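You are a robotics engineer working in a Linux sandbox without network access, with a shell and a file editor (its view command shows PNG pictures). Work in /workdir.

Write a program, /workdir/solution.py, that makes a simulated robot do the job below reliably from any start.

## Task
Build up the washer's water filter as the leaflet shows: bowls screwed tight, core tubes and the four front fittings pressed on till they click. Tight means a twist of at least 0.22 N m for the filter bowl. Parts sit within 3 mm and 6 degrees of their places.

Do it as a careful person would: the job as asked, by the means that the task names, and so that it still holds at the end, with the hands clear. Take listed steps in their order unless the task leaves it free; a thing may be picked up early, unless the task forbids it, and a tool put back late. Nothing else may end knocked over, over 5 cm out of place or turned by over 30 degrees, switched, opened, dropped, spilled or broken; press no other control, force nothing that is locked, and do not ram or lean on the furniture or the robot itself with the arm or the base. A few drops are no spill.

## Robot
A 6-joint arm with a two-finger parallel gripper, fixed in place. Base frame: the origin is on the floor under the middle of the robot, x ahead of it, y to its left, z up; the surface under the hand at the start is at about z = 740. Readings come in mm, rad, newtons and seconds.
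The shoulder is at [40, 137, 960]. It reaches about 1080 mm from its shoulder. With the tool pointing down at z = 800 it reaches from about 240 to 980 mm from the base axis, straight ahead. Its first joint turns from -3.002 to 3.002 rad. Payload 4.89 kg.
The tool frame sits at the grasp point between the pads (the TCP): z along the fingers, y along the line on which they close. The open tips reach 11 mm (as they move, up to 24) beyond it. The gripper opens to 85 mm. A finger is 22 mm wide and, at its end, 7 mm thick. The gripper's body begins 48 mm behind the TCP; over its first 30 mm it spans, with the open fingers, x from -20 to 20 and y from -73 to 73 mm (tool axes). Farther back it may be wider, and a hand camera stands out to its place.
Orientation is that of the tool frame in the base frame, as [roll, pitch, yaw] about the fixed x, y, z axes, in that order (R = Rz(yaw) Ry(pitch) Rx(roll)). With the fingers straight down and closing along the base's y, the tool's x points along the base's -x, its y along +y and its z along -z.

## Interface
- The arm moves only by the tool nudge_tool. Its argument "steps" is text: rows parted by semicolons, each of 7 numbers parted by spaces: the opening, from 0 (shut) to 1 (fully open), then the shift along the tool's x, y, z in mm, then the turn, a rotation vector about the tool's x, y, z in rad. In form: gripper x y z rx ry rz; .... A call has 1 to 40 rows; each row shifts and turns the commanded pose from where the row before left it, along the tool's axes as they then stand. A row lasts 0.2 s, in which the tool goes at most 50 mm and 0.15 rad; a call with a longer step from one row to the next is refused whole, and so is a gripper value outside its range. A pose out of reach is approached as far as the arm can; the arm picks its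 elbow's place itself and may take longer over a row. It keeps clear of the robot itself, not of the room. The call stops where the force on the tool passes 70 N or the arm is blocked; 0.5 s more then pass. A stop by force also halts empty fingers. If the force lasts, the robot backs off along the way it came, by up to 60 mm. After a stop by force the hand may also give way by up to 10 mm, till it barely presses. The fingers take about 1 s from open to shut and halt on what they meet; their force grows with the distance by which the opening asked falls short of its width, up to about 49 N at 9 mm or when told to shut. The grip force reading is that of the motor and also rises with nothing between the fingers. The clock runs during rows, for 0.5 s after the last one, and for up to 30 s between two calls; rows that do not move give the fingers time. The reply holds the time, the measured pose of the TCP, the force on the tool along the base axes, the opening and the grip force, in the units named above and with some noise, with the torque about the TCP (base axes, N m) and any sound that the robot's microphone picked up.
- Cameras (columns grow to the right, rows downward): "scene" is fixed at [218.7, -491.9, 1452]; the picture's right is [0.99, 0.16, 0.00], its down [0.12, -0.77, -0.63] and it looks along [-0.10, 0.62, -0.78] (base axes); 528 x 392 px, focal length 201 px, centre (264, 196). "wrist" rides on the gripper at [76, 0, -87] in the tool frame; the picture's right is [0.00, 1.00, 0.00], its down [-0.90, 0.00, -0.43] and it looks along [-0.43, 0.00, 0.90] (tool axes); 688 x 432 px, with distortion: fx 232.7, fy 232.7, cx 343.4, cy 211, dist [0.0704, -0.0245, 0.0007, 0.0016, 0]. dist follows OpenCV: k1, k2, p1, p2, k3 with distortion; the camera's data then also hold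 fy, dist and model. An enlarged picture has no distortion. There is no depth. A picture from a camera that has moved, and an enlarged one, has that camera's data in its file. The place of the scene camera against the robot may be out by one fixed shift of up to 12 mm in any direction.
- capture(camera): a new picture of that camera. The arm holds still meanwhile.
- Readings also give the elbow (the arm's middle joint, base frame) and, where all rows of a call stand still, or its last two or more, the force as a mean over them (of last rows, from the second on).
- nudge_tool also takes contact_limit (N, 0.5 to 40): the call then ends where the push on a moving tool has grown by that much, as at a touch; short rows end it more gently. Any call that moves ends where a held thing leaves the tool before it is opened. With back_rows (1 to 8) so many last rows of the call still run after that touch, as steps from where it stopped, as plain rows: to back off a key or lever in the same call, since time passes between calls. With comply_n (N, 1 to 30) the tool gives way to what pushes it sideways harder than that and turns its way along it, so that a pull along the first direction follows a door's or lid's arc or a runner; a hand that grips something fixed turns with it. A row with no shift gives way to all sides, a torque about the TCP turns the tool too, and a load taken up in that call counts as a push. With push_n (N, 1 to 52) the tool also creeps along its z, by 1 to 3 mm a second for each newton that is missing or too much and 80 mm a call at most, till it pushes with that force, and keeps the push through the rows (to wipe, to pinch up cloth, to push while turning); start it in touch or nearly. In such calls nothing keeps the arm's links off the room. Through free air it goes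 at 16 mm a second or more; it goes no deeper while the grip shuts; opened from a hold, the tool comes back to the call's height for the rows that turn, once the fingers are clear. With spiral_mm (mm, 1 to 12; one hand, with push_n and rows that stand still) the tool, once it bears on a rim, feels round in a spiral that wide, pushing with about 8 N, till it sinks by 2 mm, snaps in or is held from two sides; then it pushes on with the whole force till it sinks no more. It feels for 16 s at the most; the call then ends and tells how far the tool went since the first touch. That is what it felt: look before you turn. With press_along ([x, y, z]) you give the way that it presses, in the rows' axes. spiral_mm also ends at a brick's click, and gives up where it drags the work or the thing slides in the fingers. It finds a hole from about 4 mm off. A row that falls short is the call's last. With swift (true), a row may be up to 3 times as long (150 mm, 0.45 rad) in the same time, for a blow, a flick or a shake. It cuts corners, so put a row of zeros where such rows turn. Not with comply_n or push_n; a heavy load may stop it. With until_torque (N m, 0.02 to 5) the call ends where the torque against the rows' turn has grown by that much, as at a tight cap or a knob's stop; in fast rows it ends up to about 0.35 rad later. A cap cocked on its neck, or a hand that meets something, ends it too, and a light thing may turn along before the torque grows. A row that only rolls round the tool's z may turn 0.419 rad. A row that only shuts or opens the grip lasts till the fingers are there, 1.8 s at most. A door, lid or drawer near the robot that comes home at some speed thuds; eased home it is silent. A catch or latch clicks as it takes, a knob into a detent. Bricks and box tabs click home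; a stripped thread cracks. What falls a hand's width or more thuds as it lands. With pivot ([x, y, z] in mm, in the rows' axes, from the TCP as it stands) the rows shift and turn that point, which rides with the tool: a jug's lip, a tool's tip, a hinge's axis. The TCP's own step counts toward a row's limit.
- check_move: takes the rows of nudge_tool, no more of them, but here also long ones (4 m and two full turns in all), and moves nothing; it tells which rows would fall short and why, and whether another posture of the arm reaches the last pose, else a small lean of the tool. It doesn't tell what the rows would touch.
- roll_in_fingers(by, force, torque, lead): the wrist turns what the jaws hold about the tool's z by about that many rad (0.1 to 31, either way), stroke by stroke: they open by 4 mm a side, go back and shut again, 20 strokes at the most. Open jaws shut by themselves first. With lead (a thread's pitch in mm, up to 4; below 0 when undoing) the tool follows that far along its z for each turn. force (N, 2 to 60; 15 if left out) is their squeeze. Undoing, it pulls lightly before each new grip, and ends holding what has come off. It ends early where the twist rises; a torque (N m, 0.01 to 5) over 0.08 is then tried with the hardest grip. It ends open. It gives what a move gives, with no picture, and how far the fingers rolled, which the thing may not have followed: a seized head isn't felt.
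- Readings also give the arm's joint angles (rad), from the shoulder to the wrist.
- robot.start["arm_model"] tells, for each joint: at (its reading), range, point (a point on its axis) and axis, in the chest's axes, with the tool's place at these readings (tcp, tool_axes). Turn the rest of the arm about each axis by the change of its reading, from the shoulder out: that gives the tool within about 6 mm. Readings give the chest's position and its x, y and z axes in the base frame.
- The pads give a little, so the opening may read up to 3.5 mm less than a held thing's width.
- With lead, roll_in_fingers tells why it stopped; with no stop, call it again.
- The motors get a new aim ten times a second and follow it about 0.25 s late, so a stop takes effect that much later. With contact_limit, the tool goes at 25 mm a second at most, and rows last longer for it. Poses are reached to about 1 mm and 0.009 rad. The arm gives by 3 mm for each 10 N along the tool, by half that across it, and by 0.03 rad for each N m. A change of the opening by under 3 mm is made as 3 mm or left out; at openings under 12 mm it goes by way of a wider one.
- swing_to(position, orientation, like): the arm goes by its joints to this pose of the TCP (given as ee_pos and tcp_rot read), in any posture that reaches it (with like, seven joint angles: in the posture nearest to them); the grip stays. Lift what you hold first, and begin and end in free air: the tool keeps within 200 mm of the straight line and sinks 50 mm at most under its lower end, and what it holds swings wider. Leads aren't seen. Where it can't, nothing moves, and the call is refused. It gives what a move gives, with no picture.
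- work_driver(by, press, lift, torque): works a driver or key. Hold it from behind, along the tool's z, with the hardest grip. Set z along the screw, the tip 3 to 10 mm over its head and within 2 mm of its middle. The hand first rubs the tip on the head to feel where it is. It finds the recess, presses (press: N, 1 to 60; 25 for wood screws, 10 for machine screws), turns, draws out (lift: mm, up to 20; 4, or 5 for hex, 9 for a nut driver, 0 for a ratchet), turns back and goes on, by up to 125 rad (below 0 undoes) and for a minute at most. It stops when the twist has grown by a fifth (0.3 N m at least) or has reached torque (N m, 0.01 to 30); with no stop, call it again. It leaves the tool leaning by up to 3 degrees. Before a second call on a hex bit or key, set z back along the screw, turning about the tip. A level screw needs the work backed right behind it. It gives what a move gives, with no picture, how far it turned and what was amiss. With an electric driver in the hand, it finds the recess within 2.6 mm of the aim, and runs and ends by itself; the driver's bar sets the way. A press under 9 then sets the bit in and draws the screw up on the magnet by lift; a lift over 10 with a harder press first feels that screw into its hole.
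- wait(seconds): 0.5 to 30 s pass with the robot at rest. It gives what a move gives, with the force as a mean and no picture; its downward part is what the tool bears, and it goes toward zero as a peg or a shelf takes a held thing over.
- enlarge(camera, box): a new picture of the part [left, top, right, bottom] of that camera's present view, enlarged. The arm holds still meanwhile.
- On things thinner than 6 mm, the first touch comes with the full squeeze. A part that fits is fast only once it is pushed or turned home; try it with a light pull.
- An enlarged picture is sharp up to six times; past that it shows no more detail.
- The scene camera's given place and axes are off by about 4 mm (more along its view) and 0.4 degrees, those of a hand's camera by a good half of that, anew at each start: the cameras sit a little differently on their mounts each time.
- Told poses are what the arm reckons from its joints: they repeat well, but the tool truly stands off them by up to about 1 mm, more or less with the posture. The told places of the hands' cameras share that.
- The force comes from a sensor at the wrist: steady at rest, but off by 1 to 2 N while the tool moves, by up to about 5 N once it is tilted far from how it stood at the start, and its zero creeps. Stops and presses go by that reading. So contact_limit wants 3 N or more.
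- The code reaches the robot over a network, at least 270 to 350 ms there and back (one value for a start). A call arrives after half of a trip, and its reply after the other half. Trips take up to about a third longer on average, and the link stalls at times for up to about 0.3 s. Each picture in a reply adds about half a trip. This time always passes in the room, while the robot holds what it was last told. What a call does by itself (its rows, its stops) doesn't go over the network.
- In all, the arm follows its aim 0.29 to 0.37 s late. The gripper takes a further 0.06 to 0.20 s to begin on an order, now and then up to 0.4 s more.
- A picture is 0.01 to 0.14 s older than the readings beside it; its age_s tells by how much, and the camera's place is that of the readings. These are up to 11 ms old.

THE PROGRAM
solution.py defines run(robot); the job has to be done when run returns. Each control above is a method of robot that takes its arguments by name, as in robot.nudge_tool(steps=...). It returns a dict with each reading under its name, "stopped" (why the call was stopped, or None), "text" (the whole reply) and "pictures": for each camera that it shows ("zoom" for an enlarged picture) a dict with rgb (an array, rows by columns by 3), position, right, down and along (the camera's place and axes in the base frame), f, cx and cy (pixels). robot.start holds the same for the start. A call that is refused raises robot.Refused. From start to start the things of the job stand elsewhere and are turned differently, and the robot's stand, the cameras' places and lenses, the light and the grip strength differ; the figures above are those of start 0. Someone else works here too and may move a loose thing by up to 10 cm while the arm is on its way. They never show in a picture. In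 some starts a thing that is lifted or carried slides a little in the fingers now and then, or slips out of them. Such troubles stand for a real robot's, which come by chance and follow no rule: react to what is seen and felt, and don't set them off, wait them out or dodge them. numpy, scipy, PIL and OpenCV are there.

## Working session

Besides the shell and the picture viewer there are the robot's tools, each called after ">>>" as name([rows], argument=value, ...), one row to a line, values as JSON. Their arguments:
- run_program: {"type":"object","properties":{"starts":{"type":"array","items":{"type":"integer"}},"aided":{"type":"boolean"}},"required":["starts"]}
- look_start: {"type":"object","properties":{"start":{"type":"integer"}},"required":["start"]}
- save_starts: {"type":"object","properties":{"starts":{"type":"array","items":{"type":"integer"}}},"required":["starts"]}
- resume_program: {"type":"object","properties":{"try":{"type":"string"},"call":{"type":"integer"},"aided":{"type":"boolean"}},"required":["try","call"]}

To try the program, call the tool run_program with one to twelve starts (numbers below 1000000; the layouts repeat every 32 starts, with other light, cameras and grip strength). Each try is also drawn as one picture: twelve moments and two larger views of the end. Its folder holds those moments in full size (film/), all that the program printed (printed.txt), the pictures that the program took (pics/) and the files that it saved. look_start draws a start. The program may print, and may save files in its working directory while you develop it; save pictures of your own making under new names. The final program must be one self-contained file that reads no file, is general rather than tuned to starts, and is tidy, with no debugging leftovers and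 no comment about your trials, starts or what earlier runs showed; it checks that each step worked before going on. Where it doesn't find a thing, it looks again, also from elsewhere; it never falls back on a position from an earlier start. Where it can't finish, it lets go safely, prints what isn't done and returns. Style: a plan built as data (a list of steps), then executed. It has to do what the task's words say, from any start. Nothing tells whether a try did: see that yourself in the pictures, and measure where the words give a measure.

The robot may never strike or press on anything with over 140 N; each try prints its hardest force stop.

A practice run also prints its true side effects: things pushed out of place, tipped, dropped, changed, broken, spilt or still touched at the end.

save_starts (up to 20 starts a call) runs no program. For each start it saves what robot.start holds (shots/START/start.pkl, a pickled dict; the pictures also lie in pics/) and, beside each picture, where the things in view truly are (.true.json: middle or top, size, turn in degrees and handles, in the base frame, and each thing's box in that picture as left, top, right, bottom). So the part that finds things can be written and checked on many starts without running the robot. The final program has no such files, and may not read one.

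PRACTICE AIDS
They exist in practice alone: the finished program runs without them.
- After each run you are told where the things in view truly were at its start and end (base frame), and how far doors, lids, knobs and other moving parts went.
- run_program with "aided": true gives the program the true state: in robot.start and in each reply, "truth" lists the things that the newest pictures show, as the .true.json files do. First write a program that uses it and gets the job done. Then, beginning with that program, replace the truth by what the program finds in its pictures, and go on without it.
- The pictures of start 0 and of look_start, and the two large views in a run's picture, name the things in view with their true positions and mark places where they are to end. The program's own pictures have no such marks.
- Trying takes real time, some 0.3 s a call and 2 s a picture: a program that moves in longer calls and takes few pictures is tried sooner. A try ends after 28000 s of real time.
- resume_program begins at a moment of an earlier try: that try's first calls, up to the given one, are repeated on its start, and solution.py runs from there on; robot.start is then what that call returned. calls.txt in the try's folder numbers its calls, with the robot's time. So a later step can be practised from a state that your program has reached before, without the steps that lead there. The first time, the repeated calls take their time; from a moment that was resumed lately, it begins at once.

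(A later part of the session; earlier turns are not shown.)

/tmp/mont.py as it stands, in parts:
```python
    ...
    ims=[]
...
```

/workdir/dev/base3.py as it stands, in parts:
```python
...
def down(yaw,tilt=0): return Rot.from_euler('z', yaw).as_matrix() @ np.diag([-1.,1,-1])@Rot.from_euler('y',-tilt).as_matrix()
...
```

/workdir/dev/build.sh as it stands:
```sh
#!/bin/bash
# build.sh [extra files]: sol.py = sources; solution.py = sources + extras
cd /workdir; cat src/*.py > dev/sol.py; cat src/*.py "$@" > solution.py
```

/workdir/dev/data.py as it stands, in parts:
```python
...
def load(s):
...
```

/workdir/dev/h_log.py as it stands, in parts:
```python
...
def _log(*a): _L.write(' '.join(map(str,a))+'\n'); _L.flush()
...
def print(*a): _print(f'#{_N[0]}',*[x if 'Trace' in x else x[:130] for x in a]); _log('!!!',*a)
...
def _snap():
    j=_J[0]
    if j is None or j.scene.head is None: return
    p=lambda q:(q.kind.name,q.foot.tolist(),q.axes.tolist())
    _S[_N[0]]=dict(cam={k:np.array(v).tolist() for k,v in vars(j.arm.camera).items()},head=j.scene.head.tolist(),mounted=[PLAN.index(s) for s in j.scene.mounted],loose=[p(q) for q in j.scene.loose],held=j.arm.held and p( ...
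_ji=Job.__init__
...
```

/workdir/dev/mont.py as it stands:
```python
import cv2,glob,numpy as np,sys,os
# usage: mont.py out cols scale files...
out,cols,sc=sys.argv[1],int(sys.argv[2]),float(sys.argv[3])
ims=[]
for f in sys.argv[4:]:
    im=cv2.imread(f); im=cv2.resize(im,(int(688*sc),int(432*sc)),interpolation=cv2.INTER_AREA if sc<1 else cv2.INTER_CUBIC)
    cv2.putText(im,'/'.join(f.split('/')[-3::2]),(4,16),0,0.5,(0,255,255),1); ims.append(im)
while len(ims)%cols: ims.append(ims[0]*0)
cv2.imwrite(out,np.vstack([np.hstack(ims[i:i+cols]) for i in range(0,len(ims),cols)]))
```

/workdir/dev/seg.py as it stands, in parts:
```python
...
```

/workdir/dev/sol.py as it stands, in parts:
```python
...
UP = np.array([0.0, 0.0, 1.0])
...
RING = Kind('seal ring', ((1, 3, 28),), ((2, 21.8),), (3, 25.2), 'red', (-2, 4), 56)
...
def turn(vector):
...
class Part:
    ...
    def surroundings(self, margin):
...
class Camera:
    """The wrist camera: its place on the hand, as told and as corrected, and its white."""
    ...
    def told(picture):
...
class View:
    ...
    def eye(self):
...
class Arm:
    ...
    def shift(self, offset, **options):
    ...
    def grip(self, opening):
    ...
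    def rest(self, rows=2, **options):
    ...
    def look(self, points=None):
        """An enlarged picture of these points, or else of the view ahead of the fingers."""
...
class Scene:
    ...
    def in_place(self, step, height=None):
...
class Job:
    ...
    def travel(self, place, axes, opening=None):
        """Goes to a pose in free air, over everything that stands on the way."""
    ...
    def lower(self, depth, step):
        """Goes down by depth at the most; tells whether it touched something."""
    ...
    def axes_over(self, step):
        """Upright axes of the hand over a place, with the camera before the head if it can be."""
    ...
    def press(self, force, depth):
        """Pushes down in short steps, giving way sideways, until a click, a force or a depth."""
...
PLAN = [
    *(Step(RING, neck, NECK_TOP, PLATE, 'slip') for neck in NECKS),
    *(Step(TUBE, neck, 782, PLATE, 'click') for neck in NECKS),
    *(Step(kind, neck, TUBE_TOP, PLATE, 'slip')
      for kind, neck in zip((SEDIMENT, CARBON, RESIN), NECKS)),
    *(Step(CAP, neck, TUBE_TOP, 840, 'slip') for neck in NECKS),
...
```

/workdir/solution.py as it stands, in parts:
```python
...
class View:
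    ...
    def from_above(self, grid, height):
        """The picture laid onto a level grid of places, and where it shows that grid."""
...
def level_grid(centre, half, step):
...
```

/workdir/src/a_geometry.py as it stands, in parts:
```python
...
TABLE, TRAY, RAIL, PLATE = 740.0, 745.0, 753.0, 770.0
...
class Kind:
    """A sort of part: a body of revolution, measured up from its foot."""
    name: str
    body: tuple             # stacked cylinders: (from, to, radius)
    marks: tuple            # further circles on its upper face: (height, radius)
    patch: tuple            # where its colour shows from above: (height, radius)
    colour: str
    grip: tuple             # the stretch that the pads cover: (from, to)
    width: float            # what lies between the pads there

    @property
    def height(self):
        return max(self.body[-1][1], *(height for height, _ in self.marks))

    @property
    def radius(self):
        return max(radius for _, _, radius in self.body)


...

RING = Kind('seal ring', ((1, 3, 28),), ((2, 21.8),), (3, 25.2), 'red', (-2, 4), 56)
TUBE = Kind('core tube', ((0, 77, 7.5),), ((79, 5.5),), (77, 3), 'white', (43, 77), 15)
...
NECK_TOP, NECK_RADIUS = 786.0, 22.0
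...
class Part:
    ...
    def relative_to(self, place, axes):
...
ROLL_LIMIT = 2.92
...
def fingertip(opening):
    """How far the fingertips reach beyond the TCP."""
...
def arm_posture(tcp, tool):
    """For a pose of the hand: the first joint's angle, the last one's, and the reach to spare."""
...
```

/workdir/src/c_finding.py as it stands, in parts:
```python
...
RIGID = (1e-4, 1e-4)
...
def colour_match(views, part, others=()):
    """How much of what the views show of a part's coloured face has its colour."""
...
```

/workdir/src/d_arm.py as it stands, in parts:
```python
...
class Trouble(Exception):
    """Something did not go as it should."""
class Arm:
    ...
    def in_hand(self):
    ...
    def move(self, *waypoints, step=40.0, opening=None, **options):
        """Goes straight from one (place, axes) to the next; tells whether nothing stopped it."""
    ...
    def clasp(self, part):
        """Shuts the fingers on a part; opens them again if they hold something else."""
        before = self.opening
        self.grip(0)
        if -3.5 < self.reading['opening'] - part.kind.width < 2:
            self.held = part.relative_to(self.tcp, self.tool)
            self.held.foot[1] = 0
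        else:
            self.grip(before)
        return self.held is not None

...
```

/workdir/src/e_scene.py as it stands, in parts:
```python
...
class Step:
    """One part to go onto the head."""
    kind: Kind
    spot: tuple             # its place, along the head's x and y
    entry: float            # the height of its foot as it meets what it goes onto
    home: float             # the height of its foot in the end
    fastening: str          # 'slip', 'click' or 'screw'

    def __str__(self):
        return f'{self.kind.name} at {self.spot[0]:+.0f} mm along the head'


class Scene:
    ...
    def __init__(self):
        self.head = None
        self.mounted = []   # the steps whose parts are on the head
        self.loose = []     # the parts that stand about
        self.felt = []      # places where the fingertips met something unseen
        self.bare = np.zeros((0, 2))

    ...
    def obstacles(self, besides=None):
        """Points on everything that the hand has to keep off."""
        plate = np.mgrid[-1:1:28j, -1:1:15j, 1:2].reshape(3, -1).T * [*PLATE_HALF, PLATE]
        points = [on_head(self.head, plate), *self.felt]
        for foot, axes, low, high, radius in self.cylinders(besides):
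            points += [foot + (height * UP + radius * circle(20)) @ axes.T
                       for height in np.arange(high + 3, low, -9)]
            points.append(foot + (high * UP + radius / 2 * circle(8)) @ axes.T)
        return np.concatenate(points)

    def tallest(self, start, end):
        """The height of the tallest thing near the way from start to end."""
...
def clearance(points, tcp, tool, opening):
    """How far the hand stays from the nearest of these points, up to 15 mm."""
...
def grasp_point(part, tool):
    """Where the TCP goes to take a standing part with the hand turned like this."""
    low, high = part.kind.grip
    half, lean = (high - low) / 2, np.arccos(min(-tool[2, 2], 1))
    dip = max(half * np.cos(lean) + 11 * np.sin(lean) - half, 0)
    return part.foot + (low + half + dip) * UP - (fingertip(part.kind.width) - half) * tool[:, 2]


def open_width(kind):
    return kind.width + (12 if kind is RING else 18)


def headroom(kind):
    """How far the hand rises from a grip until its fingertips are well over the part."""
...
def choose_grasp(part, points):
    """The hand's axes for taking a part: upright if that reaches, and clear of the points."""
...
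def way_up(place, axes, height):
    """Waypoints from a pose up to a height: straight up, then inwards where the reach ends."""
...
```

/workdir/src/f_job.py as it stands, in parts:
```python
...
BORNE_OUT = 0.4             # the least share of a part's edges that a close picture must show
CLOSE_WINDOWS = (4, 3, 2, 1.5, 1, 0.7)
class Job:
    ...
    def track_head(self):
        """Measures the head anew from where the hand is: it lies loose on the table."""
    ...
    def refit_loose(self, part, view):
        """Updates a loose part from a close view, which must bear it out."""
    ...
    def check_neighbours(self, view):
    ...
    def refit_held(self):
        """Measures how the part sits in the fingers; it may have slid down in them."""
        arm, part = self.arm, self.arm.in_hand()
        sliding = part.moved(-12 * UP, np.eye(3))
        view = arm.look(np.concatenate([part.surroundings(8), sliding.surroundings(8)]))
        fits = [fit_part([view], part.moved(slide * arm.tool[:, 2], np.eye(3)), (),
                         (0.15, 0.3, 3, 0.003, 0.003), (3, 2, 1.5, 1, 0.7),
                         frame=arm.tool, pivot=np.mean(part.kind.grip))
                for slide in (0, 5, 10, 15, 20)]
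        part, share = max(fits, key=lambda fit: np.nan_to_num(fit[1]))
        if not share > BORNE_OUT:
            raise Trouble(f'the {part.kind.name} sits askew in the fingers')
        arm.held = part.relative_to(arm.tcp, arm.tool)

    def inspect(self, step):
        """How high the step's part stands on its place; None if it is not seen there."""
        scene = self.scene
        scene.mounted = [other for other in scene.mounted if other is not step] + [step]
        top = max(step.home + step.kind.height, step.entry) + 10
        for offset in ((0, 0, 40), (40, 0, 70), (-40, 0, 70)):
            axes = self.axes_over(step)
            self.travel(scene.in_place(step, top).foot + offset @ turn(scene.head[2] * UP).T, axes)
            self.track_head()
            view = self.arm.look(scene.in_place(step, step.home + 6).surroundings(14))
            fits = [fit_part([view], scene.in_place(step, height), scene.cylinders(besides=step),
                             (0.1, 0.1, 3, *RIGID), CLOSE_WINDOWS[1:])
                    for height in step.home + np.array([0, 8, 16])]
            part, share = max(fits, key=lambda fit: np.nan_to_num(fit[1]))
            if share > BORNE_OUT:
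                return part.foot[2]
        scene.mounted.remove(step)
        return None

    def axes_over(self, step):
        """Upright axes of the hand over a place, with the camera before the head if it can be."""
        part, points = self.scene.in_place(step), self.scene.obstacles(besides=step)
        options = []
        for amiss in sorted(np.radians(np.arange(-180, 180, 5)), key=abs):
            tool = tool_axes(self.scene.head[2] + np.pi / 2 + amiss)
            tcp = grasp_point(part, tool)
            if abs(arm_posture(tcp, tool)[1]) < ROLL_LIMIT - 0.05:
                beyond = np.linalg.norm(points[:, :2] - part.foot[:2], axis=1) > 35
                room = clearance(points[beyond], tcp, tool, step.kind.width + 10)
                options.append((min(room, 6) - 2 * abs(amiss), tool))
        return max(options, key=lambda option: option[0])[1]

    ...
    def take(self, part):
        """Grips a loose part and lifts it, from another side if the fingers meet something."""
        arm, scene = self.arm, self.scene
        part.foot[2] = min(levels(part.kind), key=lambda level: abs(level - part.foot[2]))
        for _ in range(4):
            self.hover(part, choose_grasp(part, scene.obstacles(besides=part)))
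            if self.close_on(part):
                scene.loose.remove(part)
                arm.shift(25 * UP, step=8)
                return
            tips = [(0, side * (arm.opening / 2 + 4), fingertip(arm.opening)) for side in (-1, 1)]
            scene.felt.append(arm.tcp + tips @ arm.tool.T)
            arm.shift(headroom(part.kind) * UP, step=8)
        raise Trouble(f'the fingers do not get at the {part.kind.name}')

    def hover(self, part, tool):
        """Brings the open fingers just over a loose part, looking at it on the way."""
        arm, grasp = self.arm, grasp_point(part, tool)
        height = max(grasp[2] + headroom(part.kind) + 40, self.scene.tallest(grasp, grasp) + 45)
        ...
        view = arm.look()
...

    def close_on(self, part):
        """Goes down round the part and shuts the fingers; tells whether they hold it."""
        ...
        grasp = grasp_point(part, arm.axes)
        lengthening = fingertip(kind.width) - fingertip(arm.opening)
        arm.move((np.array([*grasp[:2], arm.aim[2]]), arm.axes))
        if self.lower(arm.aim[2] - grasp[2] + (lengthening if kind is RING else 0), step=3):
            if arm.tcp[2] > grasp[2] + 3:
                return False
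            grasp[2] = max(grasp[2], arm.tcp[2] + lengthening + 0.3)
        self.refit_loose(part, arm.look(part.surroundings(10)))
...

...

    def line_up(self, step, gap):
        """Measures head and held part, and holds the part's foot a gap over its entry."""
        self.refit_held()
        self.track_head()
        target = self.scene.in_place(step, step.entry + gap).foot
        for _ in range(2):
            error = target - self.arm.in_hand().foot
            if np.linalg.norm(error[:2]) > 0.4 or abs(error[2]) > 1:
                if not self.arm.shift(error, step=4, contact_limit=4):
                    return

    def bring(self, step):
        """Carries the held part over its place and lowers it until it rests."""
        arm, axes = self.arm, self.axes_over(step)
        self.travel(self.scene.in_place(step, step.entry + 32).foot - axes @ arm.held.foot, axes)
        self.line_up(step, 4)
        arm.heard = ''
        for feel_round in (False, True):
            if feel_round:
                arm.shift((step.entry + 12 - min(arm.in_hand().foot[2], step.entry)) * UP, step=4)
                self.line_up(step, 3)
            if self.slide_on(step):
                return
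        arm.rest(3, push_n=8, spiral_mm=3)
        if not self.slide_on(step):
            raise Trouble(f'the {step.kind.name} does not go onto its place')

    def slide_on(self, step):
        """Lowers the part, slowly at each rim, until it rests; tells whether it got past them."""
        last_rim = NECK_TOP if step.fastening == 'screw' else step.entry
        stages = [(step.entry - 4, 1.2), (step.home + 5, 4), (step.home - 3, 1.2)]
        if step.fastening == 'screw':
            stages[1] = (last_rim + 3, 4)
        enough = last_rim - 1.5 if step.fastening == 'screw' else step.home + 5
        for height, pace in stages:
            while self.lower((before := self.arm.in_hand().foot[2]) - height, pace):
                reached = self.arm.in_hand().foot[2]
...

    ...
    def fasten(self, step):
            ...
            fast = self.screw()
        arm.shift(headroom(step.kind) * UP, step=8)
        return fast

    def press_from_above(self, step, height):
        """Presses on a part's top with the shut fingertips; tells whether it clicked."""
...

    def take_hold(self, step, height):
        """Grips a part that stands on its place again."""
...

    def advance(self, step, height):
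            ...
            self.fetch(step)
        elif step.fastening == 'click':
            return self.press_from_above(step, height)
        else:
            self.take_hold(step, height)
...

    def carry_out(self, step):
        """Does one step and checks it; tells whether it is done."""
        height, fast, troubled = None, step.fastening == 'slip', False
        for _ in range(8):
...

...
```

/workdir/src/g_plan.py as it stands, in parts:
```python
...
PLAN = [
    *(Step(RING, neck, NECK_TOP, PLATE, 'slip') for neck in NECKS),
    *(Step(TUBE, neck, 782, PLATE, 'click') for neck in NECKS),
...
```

```bash
cd /workdir && python dev/seg.py 027_start19 52 150 | cut -c1-180; python dev/seg.py 027_start7 52 75 | cut -c1-180
```

```text
 found 19 of 19 [('seal rin', 410.0, 481.0, 752.0), ('seal rin', 531.0, 361.0, 752.0), ('cartridg', 573.0, 523.0, 745.0), ('shut-off', 923.0, 109.0, 745.0), ('seal rin', 470.0, 421
===== seal ring at -85 mm along the head call 52
 fit refit_loose seal ring [470.13 420.29 753.01] moved [-0.32 -0.5 0.01] lean 0.0 share 0.85 col 1.00 true-est [-0.13 0.71 -0.01] tilt 0
#56 120s hover [470.6, 420.9, 785.4] F [-0.1, -0.2, 0.3] o 68.5
 fit refit_loose seal ring [470.06 420.56 753.02] moved [-0.08 0.27 0.01] lean 0.0 share 0.91 col 1.00 true-est [-0.06 0.44 -0.02] tilt 0
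#58 121s close_on [470.7, 420.9, 785.5] F [0.2, 0.1, 0.2] o 68.5
#59 124s lower [470.5, 420.8, 768.2] F [-0.8, -0.1, -0.2] o 68.5
 fit refit_loose seal ring [470. 420.41 753.03] moved [-0.06 -0.15 0.01] lean 0.0 share 0.87 col 1.00 true-est [-0. 0.59 -0.03] tilt 0
#61 125s close_on [470.5, 420.7, 770.0] F [-0.1, 0.0, -0.2] o 68.5
#62 128s grip [469.7, 420.8, 770.9] F [0.2, 0.2, 1.9] o 25.2
#63 130s grip [469.5, 420.7, 770.8] F [0.3, 0.1, -0.2] o 68.1
#64 131s take [470.0, 420.7, 785.4] F [-0.8, -0.4, -0.5] o 68.1
 fit refit_loose seal ring [470.16 420.54 753.04] moved [0.16 0.13 0.01] lean 0.0 share 0.94 col 1.00 true-est [-0.16 0.46 -0.04] tilt 0
#67 140s hover [470.7, 421.1, 785.2] F [-0.5, 0.0, 0.2] o 68.1
 fit refit_loose seal ring [470.38 420.87 753.05] moved [0.22 0.33 0.01] lean 0.0 share 0.88 col 1.00 true-est [-0.38 0.13 -0.05] tilt 0
#69 141s close_on [470.7, 421.1, 785.2] F [-0.5, -0.1, 0.1] o 68.1
#70 144s lower [470.4, 421.4, 767.0] F [-0.1, -0.2, 0.3] o 68.1
 fit refit_loose seal ring [470.24 420.69 753.07] moved [-0.13 -0.18 0.02] lean 0.0 share 0.85 col 1.00 true-est [-0.24 0.31 -0.07] tilt 0
#72 145s close_on [470.5, 420.3, 771.1] F [0.3, -0.3, 0.0] o 68.1
#73 148s grip [470.6, 420.4, 772.2] F [-0.5, -0.2, 4.1] o 25.5
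#74 149s grip [470.2, 420.4, 770.8] F [0.2, 0.2, -0.2] o 68.5
#75 151s take [471.1, 420.4, 786.3] F [-0.4, -0.5, -0.6] o 68.5
 fit refit_loose seal ring [470.59 420.34 753.08] moved [ 0.35 -0.35 0.01] lean 0.0 share 0.91 col 1.00 true-est [-0.59 0.66 -0.08] tilt 0
#78 159s hover [471.0, 421.1, 784.8] F [-0.2, -0.2, 0.6] o 68.5
 fit refit_loose seal ring [470.65 420.33 753.09] moved [ 0.06 -0.01 0.01] lean 0.0 share 0.91 col 1.00 true-est [-0.65 0.67 -0.09] tilt 0
#80 160s close_on [471.0, 421.2, 784.9] F [-0.3, -0.2, 0.3] o 68.5
#81 162s lower [470.7, 421.0, 767.3] F [0.2, -0.1, 0.6] o 68.5
 fit refit_loose seal ring [470.51 420.29 753.11] moved [-0.15 -0.04 0.02] lean 0.0 share 0.88 col 1.00 true-est [-0.51 0.71 -0.11] tilt 0
#83 164s close_on [470.8, 420.3, 770.4] F [0.3, 0.2, -0.3] o 68.5
#84 167s grip [470.8, 420.1, 770.9] F [-0.4, 0.0, 0.3] o 25.5
#85 169s grip [470.6, 420.1, 770.1] F [-0.1, -0.1, 0.0] o 68.5
#86 170s take [470.6, 420.6, 785.5] F [-0.5, 0.2, -0.9] o 68.5
 fit refit_loose seal ring [470.93 420.09 753.11] moved [ 0.43 -0.2 0. ] lean 0.0 share 0.95 col 1.00 true-est [-0.93 -0.09 -0.11] tilt 0
#90 180s hover [470.9, 420.6, 786.3] F [0.1, -0.1, -0.3] o 68.5
 fit refit_loose seal ring [470.95 420.13 753.12] moved [0.01 0.05 0.01] lean 0.0 share 0.88 col 1.00 true-est [-0.95 -0.13 -0.12] tilt 0
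#92 182s close_on [470.9, 420.6, 786.5] F [-0.1, -0.2, 0.6] o 68.5
#93 184s lower [470.9, 420.6, 768.3] F [-0.3, -0.2, -0.2] o 68.5
 fit refit_loose seal ring [471.03 420.21 753.13] moved [0.08 0.07 0.02] lean 0.0 share 0.83 col 1.00 true-est [-1.03 -0.21 -0.13] tilt 0
#95 186s close_on [470.8, 420.7, 770.6] F [0.4, -0.3, -0.3] o 68.5
#96 189s grip [471.6, 420.5, 777.1] F [-1.6, -0.7, 14.7] o 25.2
#97 191s grip [471.7, 420.5, 776.9] F [0.3, 0.3, -0.2] o 68.1
#98 192s take [471.2, 420.2, 785.5] F [0.4, -0.4, -1.0] o 68.1
!!! seal ring at -85 mm along the head: the fingers do not get at the seal ring
#99 194s make_safe [470.9, 420.2, 805.5] F [0.0, -0.6, -0.2] o 68.1
 head [707.01 215.17] 239.52 [] [0.95]
 head [706.9 215.03] 239.47 [] [0.94]
 fit ~inspect seal ring [774.2 274.02 786.27] moved [ 0. -0. 0.27] lean 0.0 share 0.40 col 0.00 true-est [-244.2 86.98 -33.27] tilt 0
 found 18 of 18 [('seal rin', 531.0, 360.0, 752.0), ('seal rin', 472.0, 421.0, 752.0), ('shut-off', 923.0, 109.0, 745.0), ('carbon c', 565.0, 636.0, 745.0), ('cartridg', 633.0, 463
#145 287s lower [774.2, 274.2, 804.0] F [-0.3, 0.1, 0.4] o 65.9
#146 289s grip [774.2, 274.2, 804.0] F [-0.7, -0.6, 0.6] o 42.9
#147 291s grip [774.2, 274.2, 804.0] F [-0.1, -0.2, 0.4] o 67.0
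!!! seal ring at -85 mm along the head: the fingers did not close on the seal ring
#148 293s make_safe [774.1, 274.4, 824.1] F [-0.1, 0.1, -0.2] o 67.0
 found 18 of 19 [('core tub', 428.0, 640.0, 745.0), ('shut-off', 888.0, 216.0, 745.0), ('seal rin', 495.0, 467.0, 753.0), ('seal rin', 435.0, 527.0, 753.0), ('core tub', 488.0, 580
===== seal ring at -85 mm along the head call 55
 fit refit_loose seal ring [495.19 466.66 753. ] moved [ 0.03 -0.11 0. ] lean 0.0 share 0.80 col 1.00 true-est [-0.19 0.34 -0. ] tilt 0
#58 123s hover [495.2, 467.5, 785.5] F [-0.6, 0.4, 1.2] o 68.5
 fit refit_loose seal ring [494.9 466.56 753.01] moved [-0.29 -0.1 0.01] lean 0.0 share 0.93 col 1.00 true-est [ 0.1 0.44 -0.01] tilt 0
#60 125s close_on [495.2, 467.6, 785.6] F [-0.7, 0.5, 1.2] o 68.5
#61 127s lower [494.9, 467.4, 767.8] F [-0.2, 0.4, 0.7] o 68.5
 fit refit_loose seal ring [494.8 466.55 753.02] moved [-0.09 -0.02 0.02] lean 0.0 share 0.88 col 1.00 true-est [ 0.2 0.45 -0.02] tilt 0
#63 129s close_on [494.7, 466.3, 770.0] F [-0.4, 0.6, 0.5] o 68.5
#64 131s grip [494.7, 466.5, 771.0] F [-0.3, 2.0, 2.5] o 25.2
#65 133s grip [494.4, 466.2, 770.2] F [-0.6, 0.3, 0.3] o 68.0
#66 134s take [494.6, 466.2, 785.1] F [-0.5, 0.2, -0.6] o 68.0
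 fit refit_loose seal ring [495.02 466.19 753.03] moved [ 0.21 -0.36 0.01] lean 0.0 share 0.89 col 1.00 true-est [-0.02 -0.19 -0.03] tilt 0
#69 144s hover [495.4, 467.7, 785.3] F [0.2, 0.5, 0.5] o 68.0
 fit refit_loose seal ring [495.41 466.37 753.05] moved [0.4 0.18 0.01] lean 0.0 share 0.90 col 1.00 true-est [-0.41 -0.37 -0.05] tilt 0
#71 145s close_on [495.5, 467.7, 785.5] F [0.2, 0.3, 0.5] o 68.0
#72 148s lower [495.3, 467.4, 767.3] F [0.0, 0.3, 0.6] o 68.0
 fit refit_loose seal ring [495.3 466.13 753.06] moved [-0.12 -0.24 0.02] lean 0.0 share 0.88 col 1.00 true-est [-0.3 -0.13 -0.06] tilt 0
#74 150s close_on [495.6, 466.0, 770.6] F [-0.3, 0.4, -0.2] o 68.0
#75 152s grip [495.2, 466.5, 772.2] F [0.4, 0.3, 3.5] o 25.2
```

```bash
cd /workdir && cat > /tmp/b1.py <<'E'
def test(job):
    arm,sc=job.arm,job.scene
    part=min((p for p in sc.loose if p.kind is RING),key=lambda p:np.linalg.norm(p.foot-arm.tcp))
    def see(): arm.look(part.surroundings(20))
    see()
    for o in (57,54,51,48,45,42,38):
        arm.grip(o); arm.rest(6); _log('grip force',arm.reading['grasp_force']); see()
    arm.grip(66); arm.grip(53); arm.rest(3); _log('grip force',arm.reading['grasp_force']); arm.shift(30*UP,step=5); part.foot[2]+=30; arm.rest(20); see()
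E
python dev/resume.py 027_start19 61 /tmp/b1.py; grep -h "fit ~height_on_head" runs/025*/log.txt | awk '{for(i=1;i<=NF;i++){if($i=="share")s=$(i+1); if($i=="col")c=$(i+1)} if(s>0.5){k=$3" "$4; if(!(k in m)||c<m[k])m[k]=c}} END{for(k in m)print k,m[k]}'
```

```text
outlet hose 0.61
seal ring 0.45
shut-off wheel 0.19
resin cartridge 0.94
sediment cartridge 0.89
pressure gauge 0.83
carbon cartridge 1.00
core tube 0.00
inlet hose 0.62
cartridge cap 1.00
filter bowl 0.32
```

>>> resume_program(try="027_start19", call=61)

```text
start 19: the program ran to its end; ended at 167 s after 28 calls; force stops 0; side effects: none; picture: runs/028_start19/film.png
truly, at the start (base frame, mm): filter head middle [707.0, 215.0, 763.0], turned -120.0 degrees; seal ring middle [410.0, 481.0, 755.0], turned -45.0 degrees; sediment cartridge middle [686.0, 516.0, 780.0], turned -45.0 degrees; cartridge cap middle [513.0, 583.0, 752.0], turned -45.0 degrees; seal ring middle [470.0, 421.0, 755.0], turned -45.0 degrees; carbon cartridge middle [566.0, 636.0, 780.0], turned -45.0 degrees; cartridge cap middle [573.0, 523.0, 752.0], turned -45.0 degrees; seal ring middle [530.0, 361.0, 755.0], turned -45.0 degrees; resin cartridge middle [626.0, 576.0, 780.0], turned -45.0 degrees; cartridge cap middle [633.0, 463.0, 752.0], turned -45.0 degrees; core tube middle [463.0, 534.0, 784.0], turned -45.0 degrees; filter bowl middle [986.0, 194.0, 793.0], turned -45.0 degrees; core tube middle [523.0, 474.0, 784.0], turned -45.0 degrees; filter bowl middle [1047.0, 134.0, 793.0], turned -45.0 degrees; core tube middle [583.0, 414.0, 784.0], turned -45.0 degrees; filter bowl middle [1107.0, 74.0, 793.0], turned -45.0 degrees
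truly, at the end (base frame, mm): filter head middle [707.0, 215.0, 763.0], turned -120.0 degrees; seal ring middle [410.0, 481.0, 755.0], turned -45.0 degrees; sediment cartridge middle [686.0, 516.0, 780.0], turned -45.0 degrees; cartridge cap middle [513.0, 583.0, 752.0], turned -45.0 degrees; seal ring middle [470.0, 421.0, 755.0], turned -43.0 degrees; carbon cartridge middle [566.0, 636.0, 780.0], turned -45.0 degrees; cartridge cap middle [573.0, 523.0, 752.0], turned -45.0 degrees; seal ring middle [530.0, 361.0, 755.0], turned -45.0 degrees; resin cartridge middle [626.0, 576.0, 780.0], turned -45.0 degrees; cartridge cap middle [633.0, 463.0, 752.0], turned -45.0 degrees; core tube middle [463.0, 534.0, 784.0], turned -45.0 degrees; filter bowl middle [986.0, 194.0, 793.0], turned -45.0 degrees; core tube middle [523.0, 474.0, 784.0], turned -45.0 degrees; filter bowl middle [1047.0, 134.0, 793.0], turned -45.0 degrees; core tube middle [583.0, 414.0, 784.0], turned -45.0 degrees; filter bowl middle [1107.0, 74.0, 793.0], turned -45.0 degrees
```

```bash
cd /workdir && grep -v "look\| grip<" runs/028_start19/log.txt | cut -c1-170; python dev/mont.py /tmp/m.png 3 0.6 $(ls runs/028_start19/pics/*_zoom.png | tail -9 | sed -n '1p;4,7p;9p')
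```

```text
#64 129s rest<test<run [470.4, 420.6, 770.1] F [-0.1, 0.0, 0.0] o 57.4 
grip force 0.0
#67 134s rest<test<run [470.4, 420.6, 770.1] F [-0.1, -0.1, -0.1] o 54.4 
grip force 0.3
#70 138s rest<test<run [470.4, 420.6, 770.1] F [0.2, -0.4, -0.3] o 50.7 
grip force 0.5
#73 142s rest<test<run [470.4, 420.6, 770.1] F [-0.2, -0.3, -0.7] o 47.7 
grip force 0.5
#76 146s rest<test<run [470.4, 420.6, 770.1] F [-0.1, -0.1, -0.2] o 44.4 
grip force 0.9
#79 151s rest<test<run [470.4, 420.6, 770.1] F [-0.4, -0.1, -0.5] o 42.5 
grip force 1.2
#82 155s rest<test<run [470.4, 420.6, 770.5] F [0.2, -0.5, 0.5] o 38.1 
grip force 1.4
#86 160s rest<test<run [470.3, 420.6, 770.4] F [-0.4, -0.4, -0.3] o 52.9 
grip force 0.0
#87 162s test<run<<module> [470.5, 420.6, 799.9] F [-0.2, -0.3, -0.4] o 52.9 
#88 167s rest<test<run [470.5, 420.6, 799.8] F [-0.4, -0.3, -0.8] o 52.9 
```

View /tmp/m.png

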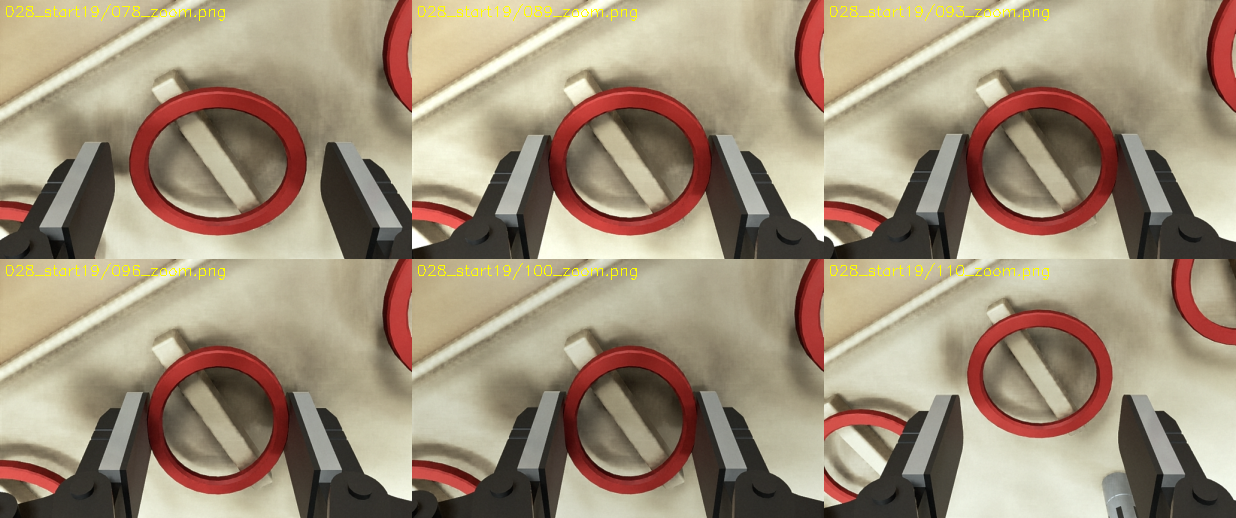

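```bash
cd /workdir && cat > /tmp/t10.py <<'E'
import sys; sys.path.insert(0,'/workdir/dev')
from data import *
import json,re
for s in (19,21,0):
    run=f'025_start{s}'; d=f'/workdir/runs/{run}/'
    _,V=pickle.load(open(d+'views.pkl','rb')); fs=sorted(glob.glob(d+'pics/*_zoom.json'),key=lambda f:int(f.split('/')[-1].split('_')[0]))
    cam=Camera(pickle.load(open(f'/workdir/shots/{s}/start.pkl','rb')))
    L=[l.split() for l in open(d+'log.txt') if re.match(r'#\d+ look',l)]
    E={}
    for (n,tcp,op,cor,gain),f,l in zip(V,fs,L):
        p=json.load(open(f)); e=np.array(p['position'])-cam.told(p)@cam.offset-tcp; E.setdefault(l[2],[]).append(e)
        if s==19 and 100<n<170: print(n,l[2],e)
    for k,e in E.items(): print(s,k,len(e),np.mean(e,0),np.std(e,0),np.abs(e).max())
E
python /tmp/t10.py; grep -B1 -A6 "^#122" runs/025_start19/log.txt | cut -c1-150 | head -4
```

```text
108 track_head [ 0.28 -0.42  0.29]
109 height_on_head [ 0.28 -0.42  0.28]
113 take [ 0.36 -0.38  0.07]
116 take [ 0.24 -0.39 -0.13]
119 take [-0.17 -0.19  0.15]
123 refit_held [ 0.5  -0.26  0.22]
124 track_head [0.37 0.64 0.23]
139 track_head [0.4  0.06 0.04]
140 height_on_head [0.39 0.06 0.04]
152 track_head [ 0.36 -0.24 -0.09]
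153 height_on_head [ 0.36 -0.24 -0.09]
164 track_head [ 0.56 -0.26 -0.27]
165 height_on_head [ 0.56 -0.26 -0.27]
19 find_head 1 [ 0.31 -0.16 -0.09] [0. 0. 0.] 0.30902814099999887
19 calibrate 7 [ 0.03 -0.53  0.04] [0.43 0.36 0.19] 1.2554173260000425
19 survey 17 [ 0.13 -0.25  0.02] [0.22 0.2  0.15] 0.5966208809999216
19 take 9 [ 0.11 -0.42  0.08] [0.33 0.11 0.11] 0.818465649000018
19 refit_held 3 [ 0.33 -0.2   0.14] [0.15 0.05 0.06] 0.4969514470000149
19 track_head 12 [ 0.43 -0.1   0.04] [0.14 0.25 0.19] 0.6484652509999478
19 height_on_head 9 [ 0.48 -0.16  0.02] [0.11 0.13 0.2 ] 0.6484652509999478
21 find_head 1 [-0.19 -0.23 -0.25] [0. 0. 0.] 0.25067914800001745
21 calibrate 7 [ 0.38  0.02 -0.17] [0.62 0.82 0.11] 1.5800811339998972
21 survey 17 [ 0.11 -0.26 -0.33] [0.22 0.33 0.18] 0.9390890800000307
21 take 63 [-0.05  0.26 -0.13] [0.39 0.35 0.21] 1.366230221999956
21 refit_held 19 [-0.28  0.27 -0.16] [0.15 0.16 0.2 ] 0.594984391999958
21 track_head 38 [-0.26  0.28 -0.19] [0.15 0.15 0.22] 0.6961929539999119
21 height_on_head 19 [-0.24  0.28 -0.21] [0.16 0.15 0.22] 0.6961929539999119
0 find_head 1 [-0.35 -0.15 -0.03] [0. 0. 0.] 0.3503944760000195
0 calibrate 7 [ 0.32 -0.51  0.09] [0.5  0.55 0.17] 1.4677673929999742
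0 survey 68 [-0.01 -0.26 -0.06] [0.29 0.36 0.16] 0.9987843110000085
0 take 66 [ 0.46 -1.32  0.  ] [0.31 0.26 0.2 ] 1.8112565279999728
0 refit_held 21 [ 0.39 -1.4  -0.01] [0.16 0.15 0.15] 1.7765588109999726
0 track_head 45 [ 0.36 -1.32 -0.02] [0.19 0.32 0.15] 1.7815270499999656
0 height_on_head 21 [ 0.37 -1.34 -0.04] [0.17 0.24 0.14] 1.7815270499999656
#121 233s take<fetch<carry_out [392.4, 498.1, 800.6] F [0.2, 0.2, -0.1] o 8.5 
#122 238s travel<bring<mount [701.4, 149.1, 841.0] F [-0.2, 0.6, 0.2] o 8.5 
#123 look refit_held
     fit ~refit_held seal ring [689.18 128.73 817.97] moved [ 0.09  0.14 -0.25] lean 0.2 share 0.85 col 1.00 true-est [-0.18  0.27  0.03] tilt 0
```

```bash
cd /workdir && cat > /tmp/t10.py <<'E'
import sys; sys.path.insert(0,'/workdir/dev')
from data import *
import json,re
for s in (19,21,0,5,1):
    run=f'025_start{s}'; d=f'/workdir/runs/{run}/'
    _,V=pickle.load(open(d+'views.pkl','rb')); fs=sorted(glob.glob(d+'pics/*_zoom.json'),key=lambda f:int(f.split('/')[-1].split('_')[0]))
    st=pickle.load(open(f'/workdir/shots/{s}/start.pkl','rb')); cam=Camera(st)
    A=[];y=[]
    for (n,tcp,op,cor,gain),f in zip(V,fs):
        p=json.load(open(f)); A.append(np.hstack([cam.told(p),np.eye(3)])); y.append(np.array(p['position'])-tcp)
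    A=np.array(A); y=np.array(y)
    x=np.linalg.lstsq(A.reshape(-1,6),y.ravel(),rcond=None)[0]; r=y-A@x
    x0=np.linalg.lstsq(A[:,:,:3].reshape(-1,3),y.ravel(),rcond=None)[0]; r0=y-A[:,:,:3]@x0
    print(s,'offset-start',x[:3]-cam.offset,'tool',cam.mount@x[:3],'b',x[3:],'res',r.std(0),np.sort(np.abs(r).max(1))[-4:],'| no b',r0.std(0),st['ee_pos'])
E
python /tmp/t10.py; grep -n "enlarge" dev/base*.py | head
```

```text
19 offset-start [ 0.49 -0.24  0.31] tool [ 75.61  -0.01 -87.17] b [ 0.27 -0.65  0.42] res [0.17 0.17 0.16] [0.37 0.38 0.39 0.82] | no b [0.29 0.3  0.17] [295.9, 523.5, 1007.4]
21 offset-start [-0.17 -1.2   0.29] tool [ 75.56  -0.07 -87.02] b [0.73 0.17 0.62] res [0.15 0.16 0.2 ] [0.54 0.54 0.57 0.57] | no b [0.27 0.28 0.21] [268.3, 378.4, 1079.5]
0 offset-start [ 0.59 -0.78  0.32] tool [ 75.67   0.18 -86.88] b [ 0.58 -0.59  0.62] res [0.18 0.17 0.16] [0.49 0.54 0.62 0.89] | no b [0.42 0.26 0.18] [522.5, 202.7, 1037.9]
5 offset-start [ 0.7  -0.04  0.5 ] tool [ 75.71  -0.17 -87.12] b [-0.26 -0.79  0.52] res [0.15 0.16 0.17] [0.39 0.39 0.39 0.42] | no b [0.25 0.34 0.19] [431.3, 258.1, 1022.8]
1 offset-start [ 0.86 -0.12  0.14] tool [ 75.95  -0.03 -87.03] b [-0.03 -0.76  0.56] res [0.18 0.18 0.18] [0.56 0.6  0.61 0.67] | no b [0.32 0.29 0.2 ] [522.8, 202.3, 1008.8]
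dev/base.py:44:        r=robot.enlarge(camera='wrist',box=box)
dev/base2.py:44:        r=s.r.enlarge(camera='wrist',box=list(box))
dev/base3.py:59:        r=s.r.enlarge(camera='wrist',box=list(box))
```

```bash
cd /workdir && cat > /tmp/b1.py <<'E'
def test(job):
    arm,sc=job.arm,job.scene
    step=PLAN[2]; sc.mounted=PLAN[:2]
    axes=job.axes_over(step); c=sc.in_place(step).foot
    def see(): arm.look(sc.in_place(step,780).surroundings(20))
    axes=turn(np.pi/2*UP)@axes
    job.travel(np.array([*c[:2],830]),axes,46)
    see()
    for k in range(4):
        job.lower(arm.aim[2]-793,2); see()
        if arm.tcp[2]<797: break
        job.press(7,3); see()
    arm.shift(30*UP,step=5); see()
E
python dev/resume.py 025_start19 141 /tmp/b1.py
```

```text
(no output)
```

>>> resume_program(try="025_start19", call=141)

```text
start 19: the program ran to its end; ended at 285 s after 12 calls; force stops 0; side effects: none; picture: runs/029_start19/film.png
truly, at the start (base frame, mm): filter head middle [707.0, 215.0, 763.0], turned -120.0 degrees; seal ring middle [410.0, 481.0, 755.0], turned -45.0 degrees; sediment cartridge middle [686.0, 516.0, 780.0], turned -45.0 degrees; cartridge cap middle [513.0, 583.0, 752.0], turned -45.0 degrees; seal ring middle [470.0, 421.0, 755.0], turned -45.0 degrees; carbon cartridge middle [566.0, 636.0, 780.0], turned -45.0 degrees; cartridge cap middle [573.0, 523.0, 752.0], turned -45.0 degrees; seal ring middle [530.0, 361.0, 755.0], turned -45.0 degrees; resin cartridge middle [626.0, 576.0, 780.0], turned -45.0 degrees; cartridge cap middle [633.0, 463.0, 752.0], turned -45.0 degrees; core tube middle [463.0, 534.0, 784.0], turned -45.0 degrees; filter bowl middle [986.0, 194.0, 793.0], turned -45.0 degrees; core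 tube middle [523.0, 474.0, 784.0], turned -45.0 degrees; filter bowl middle [1047.0, 134.0, 793.0], turned -45.0 degrees; core tube middle [583.0, 414.0, 784.0], turned -45.0 degrees; filter bowl middle [1107.0, 74.0, 793.0], turned -45.0 degrees
truly, at the end (base frame, mm): filter head middle [707.0, 215.0, 763.0], turned -120.0 degrees; seal ring middle [688.0, 129.0, 772.0], turned -119.0 degrees; sediment cartridge middle [686.0, 516.0, 780.0], turned -45.0 degrees; cartridge cap middle [513.0, 583.0, 752.0], turned -45.0 degrees; seal ring middle [775.0, 274.0, 772.0], turned -116.0 degrees; seal ring middle [732.0, 202.0, 772.0], turned -124.0 degrees; core tube middle [463.0, 534.0, 784.0], turned -45.0 degrees; filter bowl middle [986.0, 194.0, 793.0], turned -45.0 degrees; core tube middle [523.0, 474.0, 784.0], turned -45.0 degrees; filter bowl middle [1047.0, 134.0, 793.0], turned -45.0 degrees; filter bowl middle [1107.0, 74.0, 793.0], turned -45.0 degrees; inlet hose tail middle [856.0, 42.0, 767.0], turned -45.0 degrees; outlet hose tail middle [1022.0, 10.0, 767.0], turned -45.0 degrees; pressure gauge middle [892.0, -88.0, 756.0], turned 18.0 degrees; shut-off wheel middle [923.0, 110.0, 759.0], turned -45.0 degrees; bowl tray middle [976.0, 63.0, 748.0], turned -45.0 degrees
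```

```bash
cd /workdir && cut -c1-170 runs/029_start19/log.txt; n=$(grep -c look runs/029_start19/log.txt); python dev/mont.py /tmp/m.png 4 0.5 $(ls runs/029_start19/pics/*_zoom.png | tail -$n | head -8)
```

```text
#142 267s travel<test<run [688.9, 129.3, 836.1] F [0.3, 0.3, -0.7] o 46.2 
#143 271s travel<test<run [688.3, 127.1, 829.5] F [-0.1, 0.3, 0.7] o 46.2 
#144 look see
#145 275s lower<test<run [687.6, 127.8, 809.5] F [-0.5, 0.5, 0.9] o 46.2 stopped in row 13: TOUCH
#146 look see
#147 277s press<test<run [687.9, 127.7, 809.3] F [-3.4, 0.3, 4.9] o 46.6 
#148 279s press<test<run [687.9, 127.7, 809.0] F [-1.9, 2.1, 8.8] o 46.6 
#149 look see
#150 282s lower<test<run [688.0, 126.9, 795.5] F [0.4, 0.1, 0.2] o 46.2 stopped in row 7: TOUCH
#151 look see
#152 284s test<run<<module> [687.7, 127.0, 824.9] F [-0.2, -0.1, -0.3] o 46.2 
#153 look see
```

View /tmp/m.png

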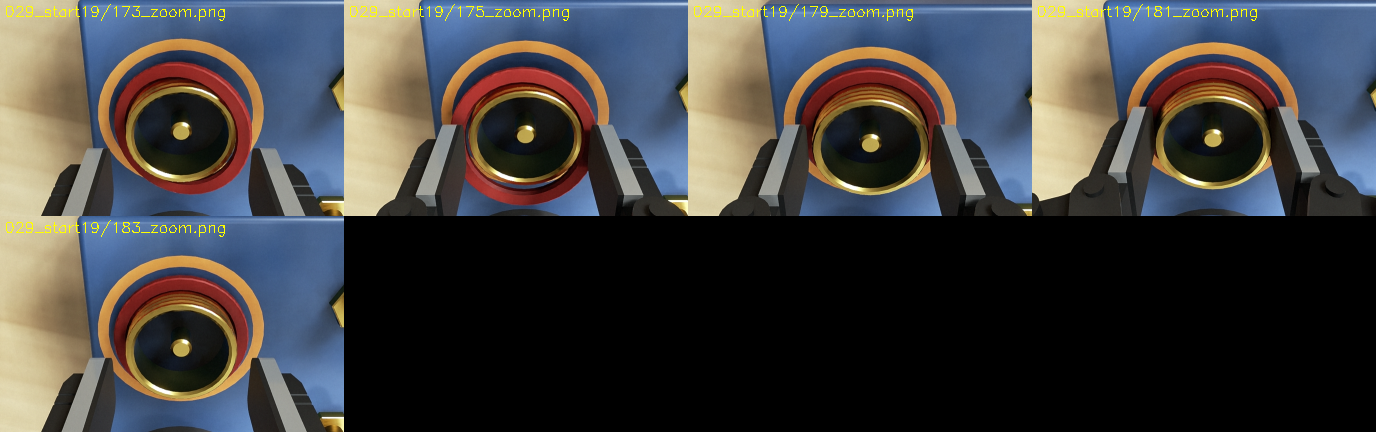

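```bash
cd /workdir && python - <<'E'
def sub(f,a,b,n=1):
    s=open('src/'+f).read(); assert s.count(a)>=1,(f,a); s=s.replace(a,b) if n==0 else s.replace(a,b,n); open('src/'+f,'w').write(s)
sub('a_geometry.py',"""    width: float            # what lies between the pads there
""","""    width: float            # what lies between the pads there
    beside: float = 0.0     # how far off its axis it is taken
    play: float = 0.15      # how far off centre it may sit, in the fingers or on its place
""")
sub('a_geometry.py',"'red', (-2, 4), 56)","'red', (-1, 4), 8.5,\n            beside=24, play=1)")
open('src/c_finding.py','a').write('''

def rail_under(view, ring):
    """Points on the rail that a ring lies on: it runs the way of the edges inside the ring."""
    grid = level_grid(ring.foot, 18, 0.5)
    down_y, along_x = np.gradient(view.from_above(grid, ring.foot[2])[0].mean(2))
    inside = np.linalg.norm(grid - ring.foot[:2], axis=2) < 16
    across = np.angle(((along_x + 1j * down_y)[inside] ** 2).sum()) / 2
    return ring.foot + np.mgrid[-4:5:8, -36:37:4, :1].reshape(3, -1).T @ turn(across * UP).T
''')
sub('d_arm.py',"self.held.foot[1] = 0","self.held.foot[:2] = (0, -part.kind.beside) if part.kind.beside else (self.held.foot[0], 0)")
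sub('d_arm.py',"""            self.held = part.relative_to(self.tcp, self.tool)
            self.held.foot[:2] = (0, -part.kind.beside) if part.kind.beside else (self.held.foot[0], 0)
""","""            self.held = part.relative_to(self.tcp, self.tool)
            self.held.foot[1] = -part.kind.beside
            if part.kind.beside:
                self.held.foot[0] = 0
""")
sub('e_scene.py',"# 'slip'","# 'lay', 'slip'")
sub('e_scene.py',"        self.felt = []      # places where the fingertips met something unseen","        self.fixtures = []  # points on rails, and on whatever else the fingertips met")
sub('e_scene.py',"*self.felt]","*self.fixtures]")
sub('e_scene.py',"""    return part.foot + (low + half + dip) * UP - (fingertip(part.kind.width) - half) * tool[:, 2]""","""    return (part.foot + (low + half + dip) * UP + part.kind.beside * tool[:, 1]
            - (fingertip(part.kind.width) - half) * tool[:, 2])""")
sub('e_scene.py',"(12 if kind is RING","(10 if kind is RING")
sub('g_plan.py',"NECK_TOP, PLATE, 'slip')","NECK_TOP, PLATE, 'lay')")
f='f_job.py'
sub(f,"scene.felt.append","scene.fixtures.append")
sub(f,"self.hover(part, choose_grasp(part, scene.obstacles(besides=part)))","self.hover(part)")
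s=open('src/'+f).read()
a=s.index("    def hover"); b=s.index("    def close_on")
s=s[:a]+'''    def hover(self, part):
        """Brings the open fingers just over a loose part, looking at it on the way."""
        arm, kind, scene = self.arm, part.kind, self.scene
        tool = choose_grasp(part, scene.obstacles(besides=part))
        grasp = grasp_point(part, tool)
        height = max(grasp[2] + headroom(kind) + 40, scene.tallest(grasp, grasp) + 45)
        self.travel(*way_up(grasp, tool, height)[-1], open_width(kind))
        view = arm.look()
        self.refit_loose(part, view)
        self.check_neighbours(view)
        if abs(part.foot[2] - RAIL) < 2:
            scene.fixtures.append(rail_under(view, part))
            tool = choose_grasp(part, scene.obstacles(besides=part))
            self.travel(*way_up(grasp_point(part, tool), tool, height)[-1])
        if not arm.move((grasp_point(part, tool) + headroom(kind) * UP, tool), step=5,
                        contact_limit=4):
            raise Trouble(f'something is in the way over the {kind.name}')
        self.refit_loose(part, arm.look(part.surroundings(14)))

'''+s[b:]
a=s.index("    def line_up"); b=s.index("    def slide_on")
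s=s[:a]+'''    def line_up(self, step, gap):
        """Measures head and held part, and holds the part's foot a gap over its entry."""
        self.refit_held()
        self.track_head()
        self.centre(step, step.entry + gap)

    def centre(self, step, height):
        for _ in range(2):
            error = self.scene.in_place(step, height).foot - self.arm.in_hand().foot
            if np.linalg.norm(error[:2]) > 0.4 or abs(error[2]) > 1:
                if not self.arm.shift(error, step=4, contact_limit=4):
                    return

    def bring(self, step):
        """Carries the held part over its place and lowers it until it rests."""
        arm, axes = self.arm, self.axes_over(step)
        self.travel(self.scene.in_place(step, step.entry + 32).foot - axes @ arm.held.foot, axes)
        self.line_up(step, 4)
        arm.heard = ''
        if step.fastening == 'lay':
            self.line_up(step, 4)
            if not self.lower(10, step=1):
                raise Trouble('the neck was not felt')
            self.centre(step, arm.in_hand().foot[2])
            return
        for feel_round in (False, True):
            if feel_round:
                arm.shift((step.entry + 12 - min(arm.in_hand().foot[2], step.entry)) * UP, step=4)
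                self.line_up(step, 3)
            if self.slide_on(step):
                return
        arm.rest(3, push_n=8, spiral_mm=3)
        if not self.slide_on(step):
            raise Trouble(f'the {step.kind.name} does not go onto its place')

'''+s[b:]
a=s.index("    def take_hold"); 
s=s[:a]+'''    def push_ring_down(self, step):
        """Strokes a ring down its neck with both fingertips; tells whether they got down."""
        arm, opening = self.arm, 2 * NECK_RADIUS + 2.5
        home = self.scene.in_place(step, step.home + 4 + fingertip(opening)).foot
        for angle in np.radians((0, 90, 45, -45)):
            self.travel(home + 35 * UP, self.axes_over(step, angle), opening)
            for _ in range(3):
                self.lower(arm.aim[2] - home[2] + 1, step=2)
                if arm.tcp[2] < home[2] + 2:
                    arm.shift(35 * UP, step=8)
                    return True
                self.press(7, depth=3)
            arm.shift(20 * UP, step=8)
        return False

'''+s[a:]
open('src/'+f,'w').write(s)
sub(f,"""        lengthening = fingertip(kind.width) - fingertip(arm.opening)
""","")
sub(f," + (lengthening if kind is RING else 0), step=3)",", step=3)")
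sub(f,"            grasp[2] = max(grasp[2], arm.tcp[2] + lengthening + 0.3)","            grasp[2] = arm.tcp[2] + fingertip(kind.width) - fingertip(arm.opening)")
sub(f,"""        arm.shift(headroom(step.kind) * UP, step=8)
        return fast
""","""        arm.shift(headroom(step.kind) * UP, step=8)
        return self.push_ring_down(step) if step.fastening == 'lay' else fast
""")
sub(f,"""        elif step.fastening == 'click':
            return self.press_from_above(step, height)
""","""        elif step.fastening == 'lay':
            return self.push_ring_down(step)
        elif step.fastening == 'click':
            return self.press_from_above(step, height)
""")
sub(f,"height, fast, troubled = None, step.fastening == 'slip', False","height, fast, troubled = None, False, False")
sub(f,"(0.15, 0.3, 3, 0.003, 0.003)","(part.kind.play, 2 * part.kind.play, 3, 0.003, 0.003)")
sub(f,"""(part.kind.play, 2 * part.kind.play, 3, 0.003, 0.003), (3, 2, 1.5, 1, 0.7),
                         frame""","""(part.kind.play, 2 * part.kind.play, 3, 0.003, 0.003), CLOSE_WINDOWS[1:],
                         frame""")
sub(f,"(0.1, 0.1, 3, *RIGID), CLOSE_WINDOWS[1:])","(step.kind.play, step.kind.play, 3, *RIGID), CLOSE_WINDOWS[1:])")
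sub(f,"""            if share > BORNE_OUT:
                return part.foot[2]""","""            if share > BORNE_OUT and (step.kind is TUBE or colour_match([view], part) > 0.1):
                return part.foot[2]""")
sub(f,"def axes_over(self, step):","def axes_over(self, step, angle=0.0):")
sub(f,"np.pi / 2 + amiss)","np.pi / 2 + angle + amiss)")
sub(f,"""            if abs(arm_posture(tcp, tool)[1]) < ROLL_LIMIT - 0.05:
                beyond = np.linalg.norm(points[:, :2] - part.foot[:2], axis=1) > 35
                room = clearance(points[beyond], tcp, tool, step.kind.width + 10)""","""            if abs(arm_posture(tcp, tool)[1]) < ROLL_LIMIT - 0.05:
                room = clearance(points, tcp, tool, step.kind.width + 10)""")
sub(f,"""        options = []
        for amiss in sorted""","""        points = points[(np.linalg.norm(points[:, :2] - part.foot[:2], axis=1) > 35)
                        & (points[:, 2] > NECK_TOP + 5)]
        options = []
        for amiss in sorted""")
E
sed -i "s/extra={k:v for k,v in vars(j.scene).items() if k not in('head','mounted','loose','bare')}/extra={'fixtures':list(j.scene.fixtures)}/" dev/h_log.py
dev/build.sh dev/h_log.py; python -c "import ast;ast.parse(open('solution.py').read())"; grep -h "found" runs/027_start7/log.txt | head -1 | cut -c1-900
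```

```text
     found 18 of 19 [('core tub', 428.0, 640.0, 745.0), ('shut-off', 888.0, 216.0, 745.0), ('seal rin', 495.0, 467.0, 753.0), ('seal rin', 435.0, 527.0, 753.0), ('core tub', 488.0, 580.0, 745.0), ('core tub', 548.0, 520.0, 745.0), ('cartridg', 598.0, 569.0, 745.0), ('cartridg', 538.0, 630.0, 745.0), ('seal rin', 375.0, 587.0, 752.0), ('sediment', 531.0, 743.0, 745.0), ('cartridg', 478.0, 690.0, 745.0), ('inlet ho', 821.0, 148.0, 746.0), ('outlet h', 988.0, 117.0, 745.0), ('resin ca', 591.0, 683.0, 745.0), ('pressure', 863.0, -21.0, 739.0), ('filter b', 1072.0, 180.0, 745.0), ('filter b', 952.0, 301.0, 745.0), ('filter b', 1012.0, 240.0, 745.0)]
```

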